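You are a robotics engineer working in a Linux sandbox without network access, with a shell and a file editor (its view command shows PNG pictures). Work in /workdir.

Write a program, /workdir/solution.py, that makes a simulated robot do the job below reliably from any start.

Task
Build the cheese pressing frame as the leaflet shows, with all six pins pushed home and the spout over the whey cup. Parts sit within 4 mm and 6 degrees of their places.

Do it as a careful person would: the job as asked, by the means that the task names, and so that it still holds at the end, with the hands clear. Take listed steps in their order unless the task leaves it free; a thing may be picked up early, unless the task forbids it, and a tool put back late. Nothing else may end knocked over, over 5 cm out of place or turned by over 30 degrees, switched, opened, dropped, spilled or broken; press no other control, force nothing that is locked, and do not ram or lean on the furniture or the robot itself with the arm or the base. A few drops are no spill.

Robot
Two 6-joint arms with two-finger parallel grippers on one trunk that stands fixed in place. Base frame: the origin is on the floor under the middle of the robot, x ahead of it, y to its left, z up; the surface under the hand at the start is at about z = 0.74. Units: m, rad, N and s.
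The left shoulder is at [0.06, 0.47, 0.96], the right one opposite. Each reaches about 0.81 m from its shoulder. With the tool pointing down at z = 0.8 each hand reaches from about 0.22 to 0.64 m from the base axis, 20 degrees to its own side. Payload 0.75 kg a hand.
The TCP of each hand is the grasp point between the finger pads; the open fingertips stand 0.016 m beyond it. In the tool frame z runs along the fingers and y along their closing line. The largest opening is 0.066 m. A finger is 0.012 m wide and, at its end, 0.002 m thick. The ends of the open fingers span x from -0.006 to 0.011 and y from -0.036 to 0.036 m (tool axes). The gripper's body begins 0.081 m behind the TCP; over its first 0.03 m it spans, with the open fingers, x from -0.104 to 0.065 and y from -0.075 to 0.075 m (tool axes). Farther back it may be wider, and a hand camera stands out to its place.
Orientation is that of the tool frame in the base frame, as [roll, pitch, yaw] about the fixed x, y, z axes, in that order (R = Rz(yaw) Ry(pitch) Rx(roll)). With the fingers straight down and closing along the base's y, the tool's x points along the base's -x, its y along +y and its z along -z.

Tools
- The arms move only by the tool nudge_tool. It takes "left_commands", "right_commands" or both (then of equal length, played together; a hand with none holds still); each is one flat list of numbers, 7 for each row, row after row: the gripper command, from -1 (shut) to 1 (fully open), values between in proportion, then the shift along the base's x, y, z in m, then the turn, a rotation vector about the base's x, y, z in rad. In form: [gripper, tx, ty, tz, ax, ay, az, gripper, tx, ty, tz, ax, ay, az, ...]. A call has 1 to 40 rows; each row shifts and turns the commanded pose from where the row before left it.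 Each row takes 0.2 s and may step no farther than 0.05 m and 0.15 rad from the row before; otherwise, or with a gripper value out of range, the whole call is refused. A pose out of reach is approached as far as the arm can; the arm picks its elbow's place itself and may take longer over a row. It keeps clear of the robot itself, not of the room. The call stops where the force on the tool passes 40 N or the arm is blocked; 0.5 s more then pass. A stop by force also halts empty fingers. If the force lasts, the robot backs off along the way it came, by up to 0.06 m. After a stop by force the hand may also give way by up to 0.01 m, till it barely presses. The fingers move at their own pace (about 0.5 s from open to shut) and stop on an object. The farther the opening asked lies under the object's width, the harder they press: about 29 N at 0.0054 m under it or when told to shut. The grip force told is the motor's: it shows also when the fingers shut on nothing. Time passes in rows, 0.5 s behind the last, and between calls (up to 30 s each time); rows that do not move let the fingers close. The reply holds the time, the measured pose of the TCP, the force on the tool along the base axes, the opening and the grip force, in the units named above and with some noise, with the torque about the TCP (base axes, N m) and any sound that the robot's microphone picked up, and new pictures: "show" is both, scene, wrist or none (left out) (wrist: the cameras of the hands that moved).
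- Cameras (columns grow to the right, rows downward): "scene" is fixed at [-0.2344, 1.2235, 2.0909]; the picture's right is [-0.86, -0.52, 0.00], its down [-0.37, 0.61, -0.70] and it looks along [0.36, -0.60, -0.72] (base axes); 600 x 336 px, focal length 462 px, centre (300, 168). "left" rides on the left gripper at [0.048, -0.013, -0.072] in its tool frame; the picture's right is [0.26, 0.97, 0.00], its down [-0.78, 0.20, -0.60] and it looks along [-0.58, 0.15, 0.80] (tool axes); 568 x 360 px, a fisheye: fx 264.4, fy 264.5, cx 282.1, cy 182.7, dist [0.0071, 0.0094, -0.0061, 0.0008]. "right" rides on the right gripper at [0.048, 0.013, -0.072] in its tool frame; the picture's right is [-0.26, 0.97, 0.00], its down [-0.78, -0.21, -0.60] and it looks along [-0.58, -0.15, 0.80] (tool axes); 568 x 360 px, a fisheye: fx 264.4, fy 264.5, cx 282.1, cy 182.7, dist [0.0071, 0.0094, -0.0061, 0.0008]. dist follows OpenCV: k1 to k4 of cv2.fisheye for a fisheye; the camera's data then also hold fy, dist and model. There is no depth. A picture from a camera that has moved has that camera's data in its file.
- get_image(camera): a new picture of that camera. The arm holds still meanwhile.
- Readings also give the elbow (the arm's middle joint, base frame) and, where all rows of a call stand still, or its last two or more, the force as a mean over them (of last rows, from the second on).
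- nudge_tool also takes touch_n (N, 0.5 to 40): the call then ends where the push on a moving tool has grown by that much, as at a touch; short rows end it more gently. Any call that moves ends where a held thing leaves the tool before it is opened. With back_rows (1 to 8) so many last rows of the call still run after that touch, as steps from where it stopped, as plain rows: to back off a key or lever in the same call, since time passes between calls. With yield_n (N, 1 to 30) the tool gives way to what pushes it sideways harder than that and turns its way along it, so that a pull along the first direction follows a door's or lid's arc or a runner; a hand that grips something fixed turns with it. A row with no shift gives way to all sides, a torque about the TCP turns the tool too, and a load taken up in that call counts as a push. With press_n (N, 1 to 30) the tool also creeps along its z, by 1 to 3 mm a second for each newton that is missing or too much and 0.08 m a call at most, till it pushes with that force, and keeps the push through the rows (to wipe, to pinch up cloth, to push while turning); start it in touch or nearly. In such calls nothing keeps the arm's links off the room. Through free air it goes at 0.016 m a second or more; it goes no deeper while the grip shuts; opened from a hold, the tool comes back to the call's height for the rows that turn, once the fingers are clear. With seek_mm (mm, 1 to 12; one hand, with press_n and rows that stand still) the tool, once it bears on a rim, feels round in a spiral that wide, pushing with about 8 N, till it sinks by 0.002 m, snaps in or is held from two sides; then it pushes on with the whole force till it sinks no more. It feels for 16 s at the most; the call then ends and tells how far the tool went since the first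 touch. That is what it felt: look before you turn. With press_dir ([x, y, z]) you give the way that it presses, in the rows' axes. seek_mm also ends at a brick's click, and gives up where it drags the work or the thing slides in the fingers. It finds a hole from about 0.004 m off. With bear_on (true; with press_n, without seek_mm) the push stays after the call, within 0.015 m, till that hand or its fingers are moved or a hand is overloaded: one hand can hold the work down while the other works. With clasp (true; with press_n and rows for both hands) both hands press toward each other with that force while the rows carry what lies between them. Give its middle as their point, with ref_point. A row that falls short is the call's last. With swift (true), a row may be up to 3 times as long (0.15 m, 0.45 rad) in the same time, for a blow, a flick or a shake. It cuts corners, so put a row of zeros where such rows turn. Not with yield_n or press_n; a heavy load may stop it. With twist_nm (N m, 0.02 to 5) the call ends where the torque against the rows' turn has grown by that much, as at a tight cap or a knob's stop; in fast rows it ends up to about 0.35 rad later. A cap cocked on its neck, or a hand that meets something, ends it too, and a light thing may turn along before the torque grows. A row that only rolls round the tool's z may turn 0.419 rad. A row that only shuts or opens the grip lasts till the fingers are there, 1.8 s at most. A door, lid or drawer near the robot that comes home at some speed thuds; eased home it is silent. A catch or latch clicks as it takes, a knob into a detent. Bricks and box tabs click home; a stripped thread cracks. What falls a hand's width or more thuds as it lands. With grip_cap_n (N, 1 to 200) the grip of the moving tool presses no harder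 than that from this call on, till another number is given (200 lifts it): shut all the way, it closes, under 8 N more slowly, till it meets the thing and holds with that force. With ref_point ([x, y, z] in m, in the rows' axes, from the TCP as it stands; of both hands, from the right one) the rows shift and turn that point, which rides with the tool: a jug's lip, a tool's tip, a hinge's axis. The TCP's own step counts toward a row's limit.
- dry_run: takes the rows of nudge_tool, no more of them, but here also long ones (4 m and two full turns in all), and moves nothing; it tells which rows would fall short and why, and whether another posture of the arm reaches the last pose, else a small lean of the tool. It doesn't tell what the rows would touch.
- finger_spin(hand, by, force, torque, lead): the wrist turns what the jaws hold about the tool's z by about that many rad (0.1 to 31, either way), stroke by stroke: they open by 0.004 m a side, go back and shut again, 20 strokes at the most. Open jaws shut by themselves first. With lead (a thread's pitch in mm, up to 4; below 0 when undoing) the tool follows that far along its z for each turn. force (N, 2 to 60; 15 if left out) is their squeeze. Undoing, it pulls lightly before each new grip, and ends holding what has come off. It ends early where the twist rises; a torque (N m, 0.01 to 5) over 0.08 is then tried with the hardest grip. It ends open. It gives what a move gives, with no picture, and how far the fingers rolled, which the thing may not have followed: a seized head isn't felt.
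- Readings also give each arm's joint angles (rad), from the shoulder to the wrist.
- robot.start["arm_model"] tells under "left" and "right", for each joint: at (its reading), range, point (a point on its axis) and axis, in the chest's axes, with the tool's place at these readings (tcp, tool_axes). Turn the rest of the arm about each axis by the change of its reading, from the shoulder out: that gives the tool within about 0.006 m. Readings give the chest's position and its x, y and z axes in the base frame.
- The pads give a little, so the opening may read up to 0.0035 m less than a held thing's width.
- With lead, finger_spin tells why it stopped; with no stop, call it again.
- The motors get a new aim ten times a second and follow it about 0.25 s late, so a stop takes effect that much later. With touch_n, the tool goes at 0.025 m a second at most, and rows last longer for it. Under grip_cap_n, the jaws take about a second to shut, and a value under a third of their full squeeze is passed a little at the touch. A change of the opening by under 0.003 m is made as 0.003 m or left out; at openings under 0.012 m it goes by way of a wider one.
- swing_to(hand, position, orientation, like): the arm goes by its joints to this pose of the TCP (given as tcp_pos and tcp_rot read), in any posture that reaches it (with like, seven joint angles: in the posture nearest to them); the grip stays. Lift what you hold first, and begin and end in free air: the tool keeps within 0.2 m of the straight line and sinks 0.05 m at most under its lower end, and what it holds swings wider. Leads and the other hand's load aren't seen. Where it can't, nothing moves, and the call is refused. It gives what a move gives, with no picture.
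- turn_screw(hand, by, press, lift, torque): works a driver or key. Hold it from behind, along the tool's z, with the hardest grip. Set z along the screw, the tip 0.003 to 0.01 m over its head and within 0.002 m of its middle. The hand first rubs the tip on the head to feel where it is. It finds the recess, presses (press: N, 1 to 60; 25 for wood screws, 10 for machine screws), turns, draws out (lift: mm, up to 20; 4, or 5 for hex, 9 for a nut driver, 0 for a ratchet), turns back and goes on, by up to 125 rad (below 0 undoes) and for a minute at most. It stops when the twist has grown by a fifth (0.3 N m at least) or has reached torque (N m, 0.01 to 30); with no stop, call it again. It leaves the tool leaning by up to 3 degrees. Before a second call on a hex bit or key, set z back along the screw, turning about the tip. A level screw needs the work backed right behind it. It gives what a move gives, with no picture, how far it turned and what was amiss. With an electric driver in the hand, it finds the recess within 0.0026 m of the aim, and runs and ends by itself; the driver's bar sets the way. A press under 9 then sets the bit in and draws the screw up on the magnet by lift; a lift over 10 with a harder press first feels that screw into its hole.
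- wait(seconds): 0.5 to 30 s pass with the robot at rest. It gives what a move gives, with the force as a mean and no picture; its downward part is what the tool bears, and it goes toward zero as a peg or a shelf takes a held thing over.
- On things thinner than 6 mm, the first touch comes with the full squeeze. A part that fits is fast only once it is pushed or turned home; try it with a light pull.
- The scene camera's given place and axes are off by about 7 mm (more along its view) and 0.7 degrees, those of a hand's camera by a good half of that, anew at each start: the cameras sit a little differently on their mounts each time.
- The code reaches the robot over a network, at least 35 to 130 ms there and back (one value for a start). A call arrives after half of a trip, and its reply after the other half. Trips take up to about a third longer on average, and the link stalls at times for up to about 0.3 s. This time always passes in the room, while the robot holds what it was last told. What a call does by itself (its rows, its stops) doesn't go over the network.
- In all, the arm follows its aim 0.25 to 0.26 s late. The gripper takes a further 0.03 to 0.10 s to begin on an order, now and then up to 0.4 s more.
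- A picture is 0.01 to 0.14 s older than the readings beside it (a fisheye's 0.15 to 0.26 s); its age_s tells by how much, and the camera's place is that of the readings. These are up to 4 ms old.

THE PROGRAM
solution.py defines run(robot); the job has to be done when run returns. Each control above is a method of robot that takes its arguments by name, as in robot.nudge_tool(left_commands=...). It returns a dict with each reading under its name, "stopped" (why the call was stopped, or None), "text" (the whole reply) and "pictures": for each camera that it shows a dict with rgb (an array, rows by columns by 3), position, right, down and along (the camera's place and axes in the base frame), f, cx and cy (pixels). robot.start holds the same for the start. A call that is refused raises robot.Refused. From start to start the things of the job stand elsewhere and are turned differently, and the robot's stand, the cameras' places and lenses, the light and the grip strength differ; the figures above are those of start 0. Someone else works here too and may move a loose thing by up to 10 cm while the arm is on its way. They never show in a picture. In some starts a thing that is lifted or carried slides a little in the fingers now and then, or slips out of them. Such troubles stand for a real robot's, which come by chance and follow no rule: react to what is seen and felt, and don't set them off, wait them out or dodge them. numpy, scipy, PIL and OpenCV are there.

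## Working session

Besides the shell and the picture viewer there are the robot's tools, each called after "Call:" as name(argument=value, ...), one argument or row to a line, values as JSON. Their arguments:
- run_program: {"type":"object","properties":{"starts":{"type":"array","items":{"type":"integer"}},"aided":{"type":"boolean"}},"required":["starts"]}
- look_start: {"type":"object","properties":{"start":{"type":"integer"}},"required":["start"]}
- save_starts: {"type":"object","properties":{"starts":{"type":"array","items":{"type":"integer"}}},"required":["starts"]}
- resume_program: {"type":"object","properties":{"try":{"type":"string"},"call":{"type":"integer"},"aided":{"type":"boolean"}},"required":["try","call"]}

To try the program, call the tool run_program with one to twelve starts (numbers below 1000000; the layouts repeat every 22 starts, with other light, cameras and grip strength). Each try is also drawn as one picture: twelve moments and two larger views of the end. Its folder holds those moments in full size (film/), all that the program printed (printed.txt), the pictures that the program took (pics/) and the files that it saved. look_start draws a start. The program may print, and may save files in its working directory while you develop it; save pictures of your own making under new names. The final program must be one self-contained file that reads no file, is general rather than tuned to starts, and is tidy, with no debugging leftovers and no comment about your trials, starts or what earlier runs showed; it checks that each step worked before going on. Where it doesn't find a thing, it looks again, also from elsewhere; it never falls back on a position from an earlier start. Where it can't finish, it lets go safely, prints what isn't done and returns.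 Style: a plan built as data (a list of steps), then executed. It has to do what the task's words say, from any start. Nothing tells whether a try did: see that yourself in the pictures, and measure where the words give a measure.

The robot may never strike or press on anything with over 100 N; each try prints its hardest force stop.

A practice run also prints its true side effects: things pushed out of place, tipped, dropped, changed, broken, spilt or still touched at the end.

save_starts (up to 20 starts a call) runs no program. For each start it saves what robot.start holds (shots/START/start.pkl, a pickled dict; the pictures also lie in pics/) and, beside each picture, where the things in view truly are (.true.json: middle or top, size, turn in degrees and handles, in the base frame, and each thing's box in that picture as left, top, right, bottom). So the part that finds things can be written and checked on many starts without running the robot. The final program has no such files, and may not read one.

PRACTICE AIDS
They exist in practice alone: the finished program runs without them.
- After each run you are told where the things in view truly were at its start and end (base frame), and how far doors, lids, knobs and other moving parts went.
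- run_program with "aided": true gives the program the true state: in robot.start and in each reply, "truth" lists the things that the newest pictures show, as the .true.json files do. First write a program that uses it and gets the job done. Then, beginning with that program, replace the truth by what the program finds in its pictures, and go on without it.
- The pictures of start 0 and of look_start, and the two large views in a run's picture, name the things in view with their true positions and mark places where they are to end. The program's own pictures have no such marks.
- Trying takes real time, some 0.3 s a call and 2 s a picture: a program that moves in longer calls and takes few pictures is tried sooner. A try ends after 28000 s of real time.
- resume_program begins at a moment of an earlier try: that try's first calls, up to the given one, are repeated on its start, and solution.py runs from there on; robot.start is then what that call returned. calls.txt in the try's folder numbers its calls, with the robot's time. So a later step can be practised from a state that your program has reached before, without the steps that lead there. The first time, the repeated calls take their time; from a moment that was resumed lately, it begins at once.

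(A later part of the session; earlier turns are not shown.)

```bash
cd /workdir && cat src/g_belief.py; cat src/i_grips.py
```

```text
# ---------------------------------------------------------------- what is known

@dataclass(eq=False)
class Thing:
    """A part. Its pose is in the base frame, or in the tool's frame while a hand holds it."""
    kind: str
    pose: np.ndarray
    slot: slice
    holder: str = None
    grip: object = None
    fitted: bool = False
    lost: bool = False
    sightings: int = 0

    @property
    def shape(self):
        return SHAPES[self.kind]


class Limb:
    """An arm's readings and the estimated errors that lie between them and the true poses."""

    OFFSETS = np.diag(np.array([0.02, 0.012, 0.015, 0.035, 0.035, 0.06]) ** 2)
    DRIFT = spread(1.3 * MM, 0.3 * DEG)
    MOUNT = spread(3.5 * MM, 0.35 * DEG)

    def __init__(self, side, start, claim):
        self.side, self.chain = side, Chain(side, np.array(start["chest position"]))
        self.offsets, self.drift = np.zeros(6), np.zeros(6)
        self.slots = claim(self.OFFSETS), claim(self.DRIFT), claim(self.MOUNT)
        self.joints, self.gap = self.read(start)
        self.nominal = inverse(self.chain.pose(self.joints)) @ View(start["pictures"][side]).pose
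        self.mount, self.pictures = self.nominal.copy(), 1
        self.table_tone = np.array([-0.31, 0.03, 5.1])
        self.anchors = 0        # the pictures that have tied this arm's camera to the base plate

    def read(self, reply):
        """The joint angles that agree best with the readings of the joints and of the tool's pose, and the jaws' opening."""
        roll, pitch, yaw = reply[self.side + "_tcp_rot"]
        pose = frame(reply[self.side + "_tcp_pos"], rz(yaw) @ ry(pitch) @ rx(roll))
        joints = np.delete(reply[self.side + "_joint angles"], 2)
        weights = 0.55e-3 / np.repeat([0.25 * MM, 1e-3], 3)
        jacobian, miss = self.chain.jacobian(joints) * weights[:, None], step_to(self.chain.pose(joints), pose) * weights
        return joints + np.linalg.solve(jacobian.T @ jacobian + np.eye(6), jacobian.T @ miss), reply[self.side + "_finger_gap"]

    def joints_at(self, camera):
        """The joint angles at which the camera's pose reads like this. Its place on the tool is averaged over the readings."""
        self.pictures += 1
        step = step_to(self.nominal, inverse(self.chain.pose(self.joints)) @ camera)
        if np.linalg.norm(step[:3]) < 2 * MM:
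            self.nominal = nudged(self.nominal, step / self.pictures)
        return self.chain.near(camera @ inverse(self.nominal), self.joints)

    def tool(self):
        """Where the tool truly is."""
        return nudged(self.chain.pose(self.joints + self.offsets), self.drift)


class Table:
    """A map of where the bare table top has been seen, and the fixtures that follow from it."""

    CELL = 5 * MM

    def __init__(self):
        self.xs, self.ys = np.arange(0.08, 1.1, self.CELL), np.arange(-0.9, 0.9, self.CELL)
        self.grid = np.stack(np.meshgrid(self.xs, self.ys, [TABLE], indexing="ij"), -1)[:, :, 0]
        self.seen, self.bare = (np.zeros(self.grid.shape[:2], bool) for _ in range(2))
        self.fixtures, self.beyond = [Body(SHAPES["leaflet"], frame([0.58, 0, TABLE]))], []

    def place_fixtures(self, base):
        """The leaflet's stand is the gap in the table top behind the base."""
        evidence = np.where(self.bare, 1, -0.6 * self.seen).astype(np.float32)
        stand = np.ones((26, 92), np.float32)
        stand[4:, 4:-4] = -1
        scores = cv2.filter2D(evidence, -1, stand, anchor=(46, 4), borderType=cv2.BORDER_CONSTANT)
        offset = self.grid - base
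        scores[(np.abs(offset[..., 0] - 0.24) > 0.1) | (np.abs(offset[..., 1]) > 0.22)] = -np.inf
        corner = self.grid[np.unravel_index(np.argmax(scores), scores.shape)]
        self.fixtures = [Body(SHAPES["leaflet"], frame(corner))]

    def top(self):
        """The cells of the table top: the hull of the largest bare patch."""
        solid = cv2.morphologyEx(self.bare.astype(np.uint8), cv2.MORPH_OPEN, np.ones((7, 7), np.uint8))
        patch = max(cv2.findContours(solid, cv2.RETR_EXTERNAL, cv2.CHAIN_APPROX_SIMPLE)[0], key=cv2.contourArea)
        return cv2.fillConvexPoly(np.zeros_like(solid), cv2.convexHull(patch), 1)

    def mark_edge(self):
        """Beyond the right end of the table stands a neighbour's work."""
        ends = [self.ys[row.argmax()] for row in self.top()[(self.xs > 0.45) & (self.xs < 0.75)] if row.any()]
        self.beyond = [Body(SHAPES["neighbour"], frame([0.53, np.median(ends) - 0.02, TABLE]))]

    def cells(self, points):
        index = np.rint((points[..., :2] - self.grid[0, 0, :2]) / self.CELL).astype(int)
        return np.clip(index[..., 0], 0, len(self.xs) - 1), np.clip(index[..., 1], 0, len(self.ys) - 1)


class Belief:
    """An extended Kalman filter over the errors of both arms and the poses of all things."""

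    FLOOR = spread(0.15 * MM, 0.15 * DEG)

    def __init__(self, start):
        self.cov = np.zeros((0, 0))
        self.limbs = {side: Limb(side, start, self._claim) for side in SIDES}
        self.things, self.hints, self.table = [], [], Table()
        self.rng = np.random.default_rng(0)

    def _claim(self, cov):
        size = len(self.cov)
        self.cov = np.pad(self.cov, (0, 6))
        self.cov[size:, size:] = cov
        return slice(size, size + 6)

    def add(self, kind, pose, cov):
        """Enters a thing that has been found. It takes the place of the nearest lost one of its kind."""
        lost = [thing for thing in self.things if thing.kind == kind and thing.lost]
        if not lost:
            self.things.append(Thing(kind, pose, self._claim(cov)))
            return self.things[-1]
        thing = min(lost, key=lambda thing: np.linalg.norm(thing.pose[:3, 3] - pose[:3, 3]))
        thing.lost = False
        self.restate(thing, pose, np.zeros((6, len(self.cov))), cov)
        return thing

    def of_kind(self, kind):
        return [thing for thing in self.things if thing.kind == kind and not thing.lost]

    def missing(self, kind):
        return KINDS[kind].count - len(self.of_kind(kind))

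    def occupied(self, kind, pose, others=()):
        """Whether a thing at this pose would lie deep in a known one."""
        core = carry(pose, KINDS[kind].core)
        bodies = [Body(thing.shape, self.pose(thing)) for thing in self.things
                  if not thing.lost and not (thing.kind in FIXED and kind in ("pin", "peg"))]
        for body in bodies + self.table.fixtures + list(others):
            distances = body.shape.distance(carry(inverse(body.pose), core))
            if (distances < 0).mean() > 0.25 or distances.min() < -6 * MM:
                return True
        return False

    def pose(self, thing):
        return self.limbs[thing.holder].tool() @ thing.pose if thing.holder else thing.pose

    def camera(self, side):
        return self.limbs[side].tool() @ self.limbs[side].mount

    def hand_bodies(self, side):
        limb = self.limbs[side]
        return [Body(finger_shape(limb.gap), limb.tool()), Body(PALM, limb.tool())]

    # Slopes tell how a pose (as a step in the base frame) depends on the whole state.

    def tool_slopes(self, side, point=None):
        limb = self.limbs[side]
        slopes = np.zeros((6, len(self.cov)))
        slopes[:, limb.slots[0]], slopes[:, limb.slots[1]] = limb.chain.jacobian(limb.joints + limb.offsets), np.eye(6)
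        return slopes if point is None else leverage(limb.tool()[:3, 3], point) @ slopes

    def camera_slopes(self, side, point):
        limb, slopes = self.limbs[side], self.tool_slopes(side, point)
        slopes[:, limb.slots[2]] = leverage(self.camera(side)[:3, 3], point) @ both(limb.tool()[:3, :3])
        return slopes

    def slopes(self, thing, point=None):
        origin = self.pose(thing)[:3, 3]
        slopes = self.tool_slopes(thing.holder, origin) if thing.holder else np.zeros((6, len(self.cov)))
        slopes[:, thing.slot] = both(self.limbs[thing.holder].tool()[:3, :3]) if thing.holder else np.eye(6)
        return slopes if point is None else leverage(origin, point) @ slopes

    def doubt(self, slopes):
        return slopes @ self.cov @ slopes.T + spread(0.02 * MM, 0.02 * DEG)

    def absorb(self, slopes, information, pull, floor=FLOOR):
        """Takes in a measurement of the step that the slopes describe, trusting it no better than the floor."""
        damping = np.linalg.inv(np.eye(6) + information @ floor)
        information, pull = damping @ information, damping @ pull
        link = self.cov @ slopes.T
        gain = link @ np.linalg.inv(np.eye(6) + information @ slopes @ link)
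        change = gain @ pull
        self.cov = self.cov - gain @ information @ link.T
        self.cov = (self.cov + self.cov.T) / 2
        for limb in self.limbs.values():
            limb.offsets = limb.offsets + change[limb.slots[0]]
            limb.drift = limb.drift + change[limb.slots[1]]
            limb.mount = nudged(limb.mount, change[limb.slots[2]])
        for thing in self.things:
            thing.pose = nudged(thing.pose, change[thing.slot])

    def restate(self, thing, pose, slopes, cov):
        """Gives a thing a new pose that hangs on the state by the slopes, with some doubt of its own."""
        rows = slopes @ self.cov
        self.cov[thing.slot, :], self.cov[:, thing.slot] = rows, rows.T
        self.cov[thing.slot, thing.slot] = rows @ slopes.T + cov
        thing.pose = pose

    def loosen(self, thing, cov):
        """Adds doubt, given in the base frame, to a thing's pose."""
        axes = both(self.limbs[thing.holder].tool()[:3, :3]) if thing.holder else np.eye(6)
        self.cov[thing.slot, thing.slot] += axes.T @ cov @ axes

    def attach(self, thing, side, grip):
        """The jaws have shut on a thing: they centre it and line it up with their pads."""
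        tool = self.limbs[side].tool()
        slopes = both(tool[:3, :3].T) @ (self.slopes(thing) - self.tool_slopes(side, thing.pose[:3, 3]))
        pose, nominal = inverse(tool) @ thing.pose, inverse(grip.tool)
        back = leverage(grip.pad, pose[:3, 3])
        shaken = spread(np.array([0.5, 3, 0.5]) * MM, np.array([12 if grip.makeshift else 4, 1.2, 4]) * DEG)
        self.restate(thing, pose, slopes, back @ shaken @ back.T)
        thing.holder, thing.grip, thing.fitted = side, grip, False
        slopes = np.zeros((6, len(self.cov)))
        slopes[:, thing.slot] = np.linalg.inv(back)
        firm = (0 if grip.makeshift else 1) / (1.2 * DEG) ** 2
        information = np.diag([0, 1 / (0.5 * MM) ** 2, 0, firm, 0, firm])
        self.absorb(slopes, information, information @ slopes[:, thing.slot] @ step_to(pose, nominal))

    def detach(self, thing, cov):
        pose, slopes = self.pose(thing), self.slopes(thing)
        thing.holder = None
        self.restate(thing, pose, slopes, cov)

    def tie(self, thing, mate, pose, cov):
        """Takes a thing to be at a pose that hangs on a mate, give or take the covariance."""
        self.restate(thing, pose, self.slopes(mate, pose[:3, 3]), cov)

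    def lay_pins(self):
        """A pin's roll does not show, so it is taken to lie level; and no pin lies in the table."""
        for pin in self.of_kind("pin"):
            if not (pin.holder or pin.fitted) and abs(pin.pose[2, 0]) < 0.9:
                beside = unit(np.cross(EZ, pin.pose[:3, 0]))
                pin.pose = frame(pin.pose[:3, 3], np.column_stack([pin.pose[:3, 0], beside, np.cross(pin.pose[:3, 0], beside)]))
                points = carry(pin.pose, pin.shape.skeleton)
                lowest = points[np.argmin(points[:, 2])]
                if lowest[2] < TABLE - 0.3 * MM:
                    information = np.diag([0, 0, 1 / (0.5 * MM) ** 2, 0, 0, 0])
                    self.absorb(self.slopes(pin, lowest), information, information[2] * (TABLE - lowest[2]))

    def held(self, side):
        return next((thing for thing in self.things if thing.holder == side), None)

    def move(self, side, joints, jolt=0.0):
        """New joint readings: the farther the arm has gone, the more of its drift is new."""
        limb = self.limbs[side]
        keep = np.exp(-np.linalg.norm(joints - limb.joints) / 0.5 - jolt)
        limb.joints, limb.drift, slot = joints, limb.drift * keep, limb.slots[1]
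        self.cov[slot, :] *= keep
        self.cov[:, slot] *= keep
        self.cov[slot, slot] += (1 - keep ** 2) * limb.DRIFT

    def read(self, reply):
        for side, limb in self.limbs.items():
            joints, limb.gap = limb.read(reply)
            self.move(side, joints)


# ---------------------------------------------------------------- grips

@dataclass(eq=False)
class Grip:
    """A way to hold a part. A makeshift one is only good for setting the part down elsewhere."""
    tool: np.ndarray        # the tool's pose in the part's frame
    pad: np.ndarray         # where the pads touch, in the tool's frame
    width: float
    cost: float
    makeshift: bool = False


def grips_at(point, closing, down, width, below, tilts, cost=0.0, skew=0, makeshift=False):
    """Grips on a point (mm) with the fingertips reaching so far below it, for tilts about the closing line.

    The tilts are given with their costs; a positive one leans the fingers toward closing x down.
    Each comes twice: with the camera on the leading side and on the trailing side.
    """
    closing, down = np.array(closing, float), np.array(down, float)
    skewing = turn(np.cross(closing, down) * skew * DEG)
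    for (tilt, extra), sign in itertools.product(tilts.items(), (1, -1)):
        z = skewing @ turn(closing * tilt * DEG) @ down
        y = skewing @ closing * sign
        sunk = below - (width / 2 + 8) * abs(np.sin(skew * DEG))
        pad = np.array([3.2, 0, 16 - (sunk - 5 * abs(np.sin(tilt * DEG))) / np.cos(tilt * DEG)]) * MM
        rotation = np.column_stack([np.cross(y, z), y, z])
        yield Grip(frame(np.array(point) * MM - rotation @ pad, rotation), pad, width * MM, cost + extra,
                   makeshift or skew != 0)


def either_way(tilts):
    return {sign * tilt: cost for tilt, cost in tilts.items() for sign in (1, -1)}


LEANS = {0: 0.0, 12: 0.0, 22: 0.05, 30: 0.15, 37: 0.35, 43: 0.7, 50: 1.3}


def stick_grips(heights, width):
    """For the posts and the plunger, which lie on their side and are fitted upright."""
    below, tilts = width / 2 - 2.5, either_way({0: 0.5, 12: 0.3, 22: 0.05, 30: 0.0, 37: 0.2, 43: 0.6})
    for height, cost in heights.items():
        yield from grips_at((0, 0, height), EX, EY, width, below, tilts, cost)
    for skew in (-22, -14, 14, 22):
        yield from grips_at((0, 0, min(heights)), EX, EY, width, below, either_way({0: 0, 20: 0}), abs(skew) / 15, skew)


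def beam_grips(places, width, height):
    below = height / 2 - 2.2
    for y, cost in places.items():
        yield from grips_at((0, y, height / 2), EX, -EZ, width, below, either_way(LEANS), cost)
        for skew in (-24, -16, -9, 9, 16, 24):
            yield from grips_at((0, y, height / 2), EX, -EZ, width, below, either_way({0: 0, 22: 0}), cost + abs(skew) / 10, skew)


def wall_grips(angles, radius, z, below, skews=()):
    for angle in angles * DEG:
        outward = np.array([np.cos(angle), np.sin(angle), 0])
        yield from grips_at(radius * outward + z * EZ, outward, -EZ, 3.7, below, either_way(LEANS))
        for skew in skews:
            yield from grips_at(radius * outward + z * EZ, outward, -EZ, 3.7, below + 3, either_way({43: 0.7, 50: 1.0, 57: 1.4}),
                                abs(skew) / 12, skew)


def round_grips(z, width, below):
    return grips_at((0, 0, z), EX, -EZ, width, below, LEANS)


def pin_grips():
    tilts = either_way({0: 0.5, 12: 0.4, 22: 0.15, 30: 0.0, 37: 0.2})
    yield from grips_at((-13, 0, 0), EY, -EZ, 15.8, 5.8, tilts)
    yield from grips_at((-13, 0, 0), EY, -EZ, 15.8, 3.8, tilts, 0.6)
    for tilt, cost in either_way({0: 0.4, 15: 0.5, 30: 0.8}).items():
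        yield from grips_at((-10.8, 0, 5.8), EX, -EZ, 21.6, 2 + 4 * abs(np.sin(tilt * DEG)), {tilt: cost}, makeshift=True)
        for x in (8, 18):
            yield from grips_at((x, 0, 0), EY, -EZ, 6, 3, {tilt: cost}, x / 20, makeshift=True)


def spins(axis, count):
    return np.array([frame(rotation=rotation) for rotation in turns(axis, np.arange(count) * 2 * np.pi / count)])


# For each part its grips, and the turns that leave it the same.
GRIPS = {kind: (list(grips), symmetries) for kind, (grips, symmetries) in {
    "tall post": (stick_grips({85: 0.0, 102: 0.1}, 25.8), spins(2, 2)),
    "short post": (stick_grips({75: 0.0, 98: 0.2}, 25.8), spins(2, 2)),
    "plunger": (stick_grips({70: 0.3, 84: 0.0, 108: 0.2}, 19.0), spins(2, 2)),
    "guide bar": (beam_grips({0: 0.0, 22: 0.1, -22: 0.1, 45: 0.4, -45: 0.4}, 37.8, 17.6), spins(2, 2)),
    "lever": (beam_grips({-45: 0.1, -26: 0.0, 30: 0.4, 48: 0.6, -75: 0.4, -105: 0.9}, 10.8, 20.6), spins(2, 1)),
    "dish": (wall_grips(np.arange(-150, 151, 15), 48.2, 14.5, 5), spins(2, 1)),
    "mould": (wall_grips(np.zeros(1), 36.2, 52.5, 7.5, (-24, -12, 12, 24)), spins(2, 24)),
    "cup": (round_grips(20, 43.4, 10), spins(2, 24)),
    "follower": (round_grips(20, 31.4, 9.5), spins(2, 24)),
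    "peg": (round_grips(48, 10.4, 12), spins(2, 24)),
    "large weight": (round_grips(8, 54, 5.7), spins(2, 24)),
    "middling weight": (round_grips(8, 44, 5.7), spins(2, 24)),
    "small weight": (round_grips(8, 34, 5.7), spins(2, 24)),
    "pin": (pin_grips(), spins(0, 36)),
}.items()}
MAX_GAP = 66 * MM
```

```bash
cd /workdir && cat src/h_finder.py
```

```text
# ---------------------------------------------------------------- finding things

# Colours as warmth, greenness and lightness (logarithms; the table sets the white balance): means and spreads.
COLOURS = {
    "white": ((0.0, 0.01, 0.3), (0.14, 0.07, 0.45)), "brown": ((0.53, 0.025, -0.3), (0.24, 0.06, 0.55)),
    "pale": ((0.5, 0.1, 0.05), (0.24, 0.07, 0.3)), "cheese": ((0.4, 0.14, 0.15), (0.25, 0.1, 0.4)),
    "blue": ((-0.78, 0.0, -0.15), (0.22, 0.08, 0.35)), "yellow": ((0.88, 0.3, -0.4), (0.35, 0.14, 0.5)),
    "dark": ((-0.02, 0.01, -0.7), (0.14, 0.06, 0.35)), "red": ((0.87, -0.32, -0.25), (0.3, 0.14, 0.45)),
}
LYING = np.array([[0, 0, 1.0], [1, 0, 0], [0, 1, 0]])


def scattered(features, count):
    """Indices of rows that lie far apart."""
    chosen, apart = [], np.full(len(features), np.inf)
    for _ in range(min(count, len(features))):
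        chosen.append(int(np.argmax(apart)))
        apart = np.minimum(apart, np.linalg.norm(features - features[chosen[-1]], axis=1))
    return chosen


class Kind:
    """How a kind of thing looks, and how it lies on the table."""

    def __init__(self, name, colour, sweep, rotation=np.eye(3), count=1, coloured=lambda x, y, z: True):
        """The sweep is the range of turns on the table, in degrees, that a search has to try."""
        self.name, self.shape, self.colour, self.sweep, self.count = name, SHAPES[name], colour, sweep * DEG, count
        low, high = self.shape.skeleton.min(0), self.shape.skeleton.max(0)
        points = np.random.default_rng(0).uniform(low - 9 * MM, high + 9 * MM, (12000, 3))
        depth, painted = self.shape.distance(points), coloured(*points.T / MM)
        core, halo = points[painted & (depth < -1.2 * MM)], points[painted & (depth > 5 * MM) & (depth < 9 * MM)]
        self.core, self.halo = core[:40], halo[scattered(halo, 80)]
        turned = self.shape.skeleton @ rotation.T
        middle = (turned.min(0) + turned.max(0)) / 2
        self.resting = frame([-middle[0], -middle[1], -turned[:, 2].min()], rotation)

    def at(self, x, y, yaw):
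        return frame([x, y, TABLE], rz(yaw)) @ self.resting

    def stencil(self):
        """Some of the level edges that show from above when it lies: their points and headings."""
        eye = carry(inverse(self.resting), [0.01, 0.02, 3.0])
        points, tangents = self.shape.edges(eye)
        keep = ~self.shape.hides(eye, points + self.resting[2, :3] * 0.6 * MM)
        points, tangents = carry(self.resting, points), tangents @ self.resting[:3, :3].T
        keep &= (np.abs(tangents[:, 2]) < 0.4) & (points[:, 2] > 0.5 * MM) & (points[:, 2] < 0.07)
        points, headings = points[keep], np.arctan2(tangents[keep, 1], tangents[keep, 0])
        chosen = scattered(np.column_stack([points, 0.01 * np.cos(2 * headings), 0.01 * np.sin(2 * headings)]), 48)
        return points[chosen], headings[chosen]

    def yaws(self):
        reach = np.linalg.norm(self.stencil[0][:, :2], axis=1).max()
        count = max(1, int(self.sweep / min(0.006 / reach, 12 * DEG)))
        return (np.arange(count) / count - 0.5) * self.sweep

    def doubt(self, wide):
        """How far its pose may differ from a supposed one on the table. Pins and the peg may lie on other things."""
        height, tilt = {"pin": (6 * MM, 10 * DEG), "peg": (3 * MM, 0.5 * DEG)}.get(self.name, (0.3 * MM, 0.3 * DEG))
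        return spread([wide, wide, height], [tilt, tilt, wide / MM * DEG])


KINDS = {kind.name: kind for kind in (
    Kind("base", "brown", 120, coloured=lambda x, y, z: (z < 18) & (x > -64)),
    Kind("pin rest", "white", 180), Kind("guide bar", "brown", 180), Kind("lever", "brown", 360),
    Kind("tall post", "pale", 360, LYING), Kind("short post", "pale", 360, LYING), Kind("plunger", "white", 360, LYING),
    Kind("dish", "white", 360), Kind("mould", "cheese", 0, coloured=lambda x, y, z: (z > 34) & (np.hypot(x, y) < 18)),
    Kind("follower", "blue", 0), Kind("cup", "yellow", 0), Kind("peg", "yellow", 0), Kind("large weight", "dark", 0),
    Kind("middling weight", "dark", 0), Kind("small weight", "dark", 0),
    Kind("pin", "red", 360, count=6, coloured=lambda x, y, z: x < -2),
)}


class Overhead:
    """A view laid flat at a few levels, telling how near each cell is to an edge of each heading."""

    CELL, HEADINGS, BORDER = 3 * MM, 12, 56
    LEVELS = np.array([5, 11, 18, 27, 40, 58]) * MM

    def __init__(self, shot):
        self.shot, self.view = shot, shot.view
        centre = self.view.pose[:2, 3] + 0.3 * self.view.pose[:2, 2]
        self.xs, self.ys = (np.arange(max(c - 0.38, low), min(c + 0.38, high), self.CELL)
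                            for c, low, high in zip(centre, (0.1, -0.75), (0.95, 0.8)))
        self.grid = np.stack(np.meshgrid(self.xs, self.ys, [TABLE], indexing="ij"), -1)[:, :, 0]
        self.pixels = [self.view.project(self.grid + EZ * level) for level in self.LEVELS]
        self.nearness, self.likeness = functools.cache(self._nearness), functools.cache(self._likeness)

    def _nearness(self, level):
        view, pixels = self.view, self.pixels[level]
        along_x, along_y = np.gradient(pixels, axis=(0, 1))
        area = np.abs(along_x[..., 0] * along_y[..., 1] - along_x[..., 1] * along_y[..., 0])
        distances = view.lookup(view.chamfer().transpose(1, 2, 0), pixels)
        maps = []
        for angle in np.arange(self.HEADINGS) * np.pi / self.HEADINGS:
            tangent = np.cos(angle) * along_x + np.sin(angle) * along_y
            bins = np.rint(np.arctan2(tangent[..., :1], -tangent[..., 1:]) / np.pi * View.BINS).astype(int) % View.BINS
            width = np.maximum(0.8 * area / (np.linalg.norm(tangent, axis=-1) + 1e-9), 1.1)
            maps.append(np.exp(-0.5 * (np.take_along_axis(distances, bins, 2)[..., 0] / width) ** 2))
        maps = np.array(maps, np.float32)
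        return np.pad((maps - 0.5 * maps.mean(0)) * view.shows(pixels), ((0, 0), (self.BORDER,) * 2, (self.BORDER,) * 2))

    def _likeness(self, level, colour):
        pixels = self.pixels[level]
        return np.pad((self.shot.likeness(pixels, colour) * self.view.shows(pixels)).astype(np.float32), self.BORDER)

    def propose(self, kind, count):
        """The best few poses for a kind of thing lying on the table."""
        (points, headings), core = kind.stencil, carry(kind.resting, kind.core[:16])
        levels, core_levels = (np.abs(p[:, 2:] - self.LEVELS).argmin(1) for p in (points, core))
        rows, columns = self.grid.shape[:2]
        best, best_yaw = np.zeros((rows, columns), np.float32), np.zeros((rows, columns))
        for yaw in kind.yaws():
            cells, core_cells = (np.rint(p @ rz(yaw)[:2].T / self.CELL).astype(int) + self.BORDER for p in (points, core))
            bins = np.rint((headings + yaw) / np.pi * self.HEADINGS).astype(int) % self.HEADINGS
            edge = sum(self.nearness(level)[k, i:i + rows, j:j + columns] for level, k, (i, j) in zip(levels, bins, cells))
            fill = sum(self.likeness(level, kind.colour)[i:i + rows, j:j + columns] for level, (i, j) in zip(core_levels, core_cells))
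            score = edge / len(points) * np.minimum(fill / len(core) / 0.4, 1)
            best_yaw[score > best] = yaw
            np.maximum(best, score, out=best)
        for _ in range(count):
            i, j = np.unravel_index(np.argmax(best), best.shape)
            if best[i, j] < 0.18:
                return
            best[max(i - 3, 0):i + 4, max(j - 3, 0):j + 4] = 0
            yield kind.at(self.xs[i], self.ys[j], best_yaw[i, j])


@dataclass(eq=False)
class Candidate:
    """A thing that a picture seems to show."""
    kind: Kind
    start: np.ndarray
    found: Fit
    whole: float
    merit: float

    @property
    def pose(self):
        return nudged(self.start, self.found.step)


class Shot:
    """A picture of a hand's camera, taken at the pose that the belief holds, and what can be learned from it."""

    def __init__(self, belief, side, picture):
        self.belief, self.side, self.view = belief, side, View(picture)
        limb = belief.limbs[side]
        belief.move(side, limb.joints_at(self.view.pose))
        self.open = self.view.free.copy()
        self._mask_fingers()
        red, green, blue = np.log(self.view.smooth + 10).transpose(2, 0, 1)
        self.tones = np.dstack([red - blue, green - (red + blue) / 2, (red + green + blue) / 3])
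        table = (self.beyond > 0) & (red - blue < -0.12) & (np.abs(self.tones[..., 1]) < 0.12) & (blue > 4.5)
        self.clipped = self.view.smooth.max(2) > 247
        if table.sum() > 6000:
            limb.table_tone[2] = np.median(self.tones[table, 2])
        if (table & ~self.clipped).sum() > 6000:
            limb.table_tone[:2] = np.median(self.tones[table & ~self.clipped, :2], axis=0)
        self.tones -= (limb.table_tone - (-0.31, 0.03, 0)) * (0.6, 0.6, 1)

    def _mask_fingers(self):
        limb, view = self.belief.limbs[self.side], self.view
        view.pose = limb.mount
        grid = np.stack(np.meshgrid(np.arange(0.5, view.width, 2), np.arange(0.5, view.height, 2)), -1)
        eye = limb.mount[:3, 3]
        hidden = finger_shape(limb.gap).hides(eye, eye + 0.2 * view.rays(grid.reshape(-1, 2)), 0.6 * MM)
        hidden = cv2.resize(hidden.reshape(grid.shape[:2]).astype(np.uint8), (view.width, view.height))
        self.beyond = self.open & (1 - hidden)
        self.refresh()

    def refresh(self, thing=None):
        """Brings the view up to the belief. Only a thing in this hand can lie in front of the fingers."""
        self.view.pose = self.belief.camera(self.side)
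        self.view.free = self.open if thing is not None and thing.holder == self.side else self.beyond

    def screens(self, but=None):
        belief = self.belief
        bodies = [Body(thing.shape, belief.pose(thing)) for thing in belief.things if thing is not but and not thing.lost]
        if but is not None and but.holder == self.side:
            bodies.append(belief.hand_bodies(self.side)[0])
        return bodies + belief.hand_bodies(other_side(self.side)) + belief.table.fixtures

    def likeness(self, pixels, colour):
        """How well pixels match a colour. Overexposed ones may be paler."""
        (mean, wide), tones = np.array(COLOURS[colour]), self.view.lookup(self.tones, pixels)
        plain, pale = ((((tones - mean * fade) / wide) ** 2).sum(-1) for fade in (1, np.array([0.5, 0.7, 1])))
        return np.exp(-0.5 * np.where(self.view.lookup(self.clipped, pixels), np.minimum(plain, pale), plain))

    def well_placed(self, thing_pose, shape):
        """Whether the camera is near enough to a thing, and high enough over it, to judge what it is."""
        ray = self.view.pose[:3, 3] - carry(thing_pose, shape.ball[0])
        return np.linalg.norm(ray) < 0.46 and unit(ray)[2] > 0.72

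    def _in_sight(self, points, screens, margin=0.0):
        seen, eye = self.view.shows(self.view.project(points)), self.view.pose[:3, 3]
        for screen in screens:
            into = inverse(screen.pose)
            seen &= ~screen.shape.hides(carry(into, eye), carry(into, points), margin)
        return seen

    def colouring(self, kind, pose, screens):
        """How much of the thing is in sight, how well that has its colour, and how much the colour spills over."""
        body = Body(kind.shape, pose)
        screens = in_the_way(self.view, body, screens)
        core, halo = carry(pose, kind.core), carry(pose, kind.halo)
        seen = self._in_sight(core, screens)
        fill = self.likeness(self.view.project(core[seen]), kind.colour).mean() if seen.any() else 0.0
        whole = min(seen.mean(), self.view.shows(self.view.project(carry(pose, kind.shape.skeleton))).mean())
        beside = self._in_sight(2 * halo - self.view.pose[:3, 3], screens + [body], 3 * MM)
        spill = np.sort(self.likeness(self.view.project(halo[beside]), kind.colour))[-3:].mean() if beside.any() else 0.0
        return whole, fill, spill

    def map_table(self):
        """Notes where the picture shows the bare table."""
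        table = self.belief.table
        self.refresh()
        pixels = self.view.project(table.grid)
        warmth, greenness, lightness = self.view.lookup(self.tones, pixels).transpose(2, 0, 1)
        near = self.view.shows(pixels) & (np.linalg.norm(table.grid - self.view.pose[:3, 3], axis=2) < 0.6)
        table.seen |= near
        table.bare |= near & (warmth < -0.13) & (np.abs(greenness - 0.02) < 0.08) & (lightness > -0.4)
        for base in self.belief.of_kind("base"):
            table.place_fixtures(base.pose[:3, 3])

    def calibrate(self):
        """Finds the camera's place on the hand from the edges of the fingers."""
        belief, limb = self.belief, self.belief.limbs[self.side]
        self.view.free = self.open
        slopes = belief.tool_slopes(self.side) - belief.camera_slopes(self.side, limb.tool()[:3, 3])
        found = fit(self.view, belief.hand_bodies(self.side)[0], belief.doubt(slopes), [], belief.rng)
        if found and found.agreement > 0.6:
            belief.absorb(slopes, found.information, found.pull, spread(0.3 * MM, 0.4 * DEG))
        self._mask_fingers()

    def learn(self, thing, found):
        belief, origin = self.belief, self.belief.pose(thing)[:3, 3]
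        floor = 0.05 * MM + 0.0012 * np.linalg.norm(origin - self.view.pose[:3, 3])
        belief.absorb(belief.slopes(thing) - belief.camera_slopes(self.side, origin), found.information, found.pull,
                      spread(floor, floor / thing.shape.ball[1]))
        thing.sightings += 1

    def track(self, thing):
        """Fits a known thing and learns from it. True if it shows, False if it should but does not, else None."""
        belief, pose, kind = self.belief, self.belief.pose(thing), KINDS[thing.kind]
        self.refresh(thing)
        prior = belief.doubt(belief.slopes(thing) - belief.camera_slopes(self.side, pose[:3, 3]))
        screens, whole = self.screens(thing), 0
        for slack in (0, kind.doubt(4 * MM))[:1 if thing.holder or thing.fitted or thing.kind == "base" else 2]:
            found = fit(self.view, Body(thing.shape, pose), prior + slack, screens, belief.rng)
            if found is None or found.extent < 12:
                return None
            whole, fill, _ = self.colouring(kind, nudged(pose, found.step), screens)
            surprise = found.step @ np.linalg.solve(prior + slack, found.step)
            if found.agreement > 0.58 and found.weakest > 0.3 and surprise < 40 and (fill > 0.12 or whole < 0.3):
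                belief.loosen(thing, np.zeros((6, 6)) + slack)
                self.learn(thing, found)
                return True
            if whole < 0.8:
                return None
        return False

    def track_all(self):
        """Fits all things, the large and sure ones first, and returns what track() says of each."""
        things = [thing for thing in self.belief.things if not thing.lost]
        things.sort(key=lambda thing: (thing.kind != "base", -thing.shape.ball[1]))
        return {thing: self.track(thing) for thing in things}

    def candidates(self, overhead, kind):
        belief, screens = self.belief, self.screens()
        for pose in overhead.propose(kind, 2 * kind.count + 1):
            if belief.occupied(kind.name, pose):
                continue
            camera = belief.doubt(belief.camera_slopes(self.side, pose[:3, 3]))
            found = fit(self.view, Body(kind.shape, pose), camera + kind.doubt(30 * MM), screens, belief.rng,
                        camera + kind.doubt(2.5 * MM))
            if found and found.extent > 14:
                whole, fill, spill = self.colouring(kind, nudged(pose, found.step), screens)
                merit = found.agreement - 1.5 * max(0.62 - found.weakest, 0) - max(0.45 - fill, 0) - 0.25 * max(spill - 0.4, 0) * (kind.name not in FIXED)
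                yield Candidate(kind, pose, found, whole, merit)

    def discover(self, names, merit=0.66, whole=0.96):
        """Looks for missing things of these kinds and adds those that show clearly."""
        belief = self.belief
        self.refresh()
        names = [name for name in names if belief.missing(name)]
        overhead = Overhead(self) if names else None
        found = [one for name in names for one in self.candidates(overhead, KINDS[name])]
        claimed = []
        for one in sorted(found, key=lambda one: -(one.merit - 0.5) * one.found.extent):
            name = one.kind.name
            if one.merit < merit - 0.08 or not belief.missing(name) or belief.occupied(name, one.pose, claimed):
                continue
            plain = one.whole >= whole and self.well_placed(one.pose, one.kind.shape)
            if one.merit > merit and (one.whole > 0.6 if name in FIXED else plain):
                thing = belief.add(name, one.start, one.kind.doubt(30 * MM))
                self.learn(thing, one.found)
            else:
                claimed.append(Body(one.kind.shape, one.pose))
                belief.hints.append(one)
        self.refresh()
```

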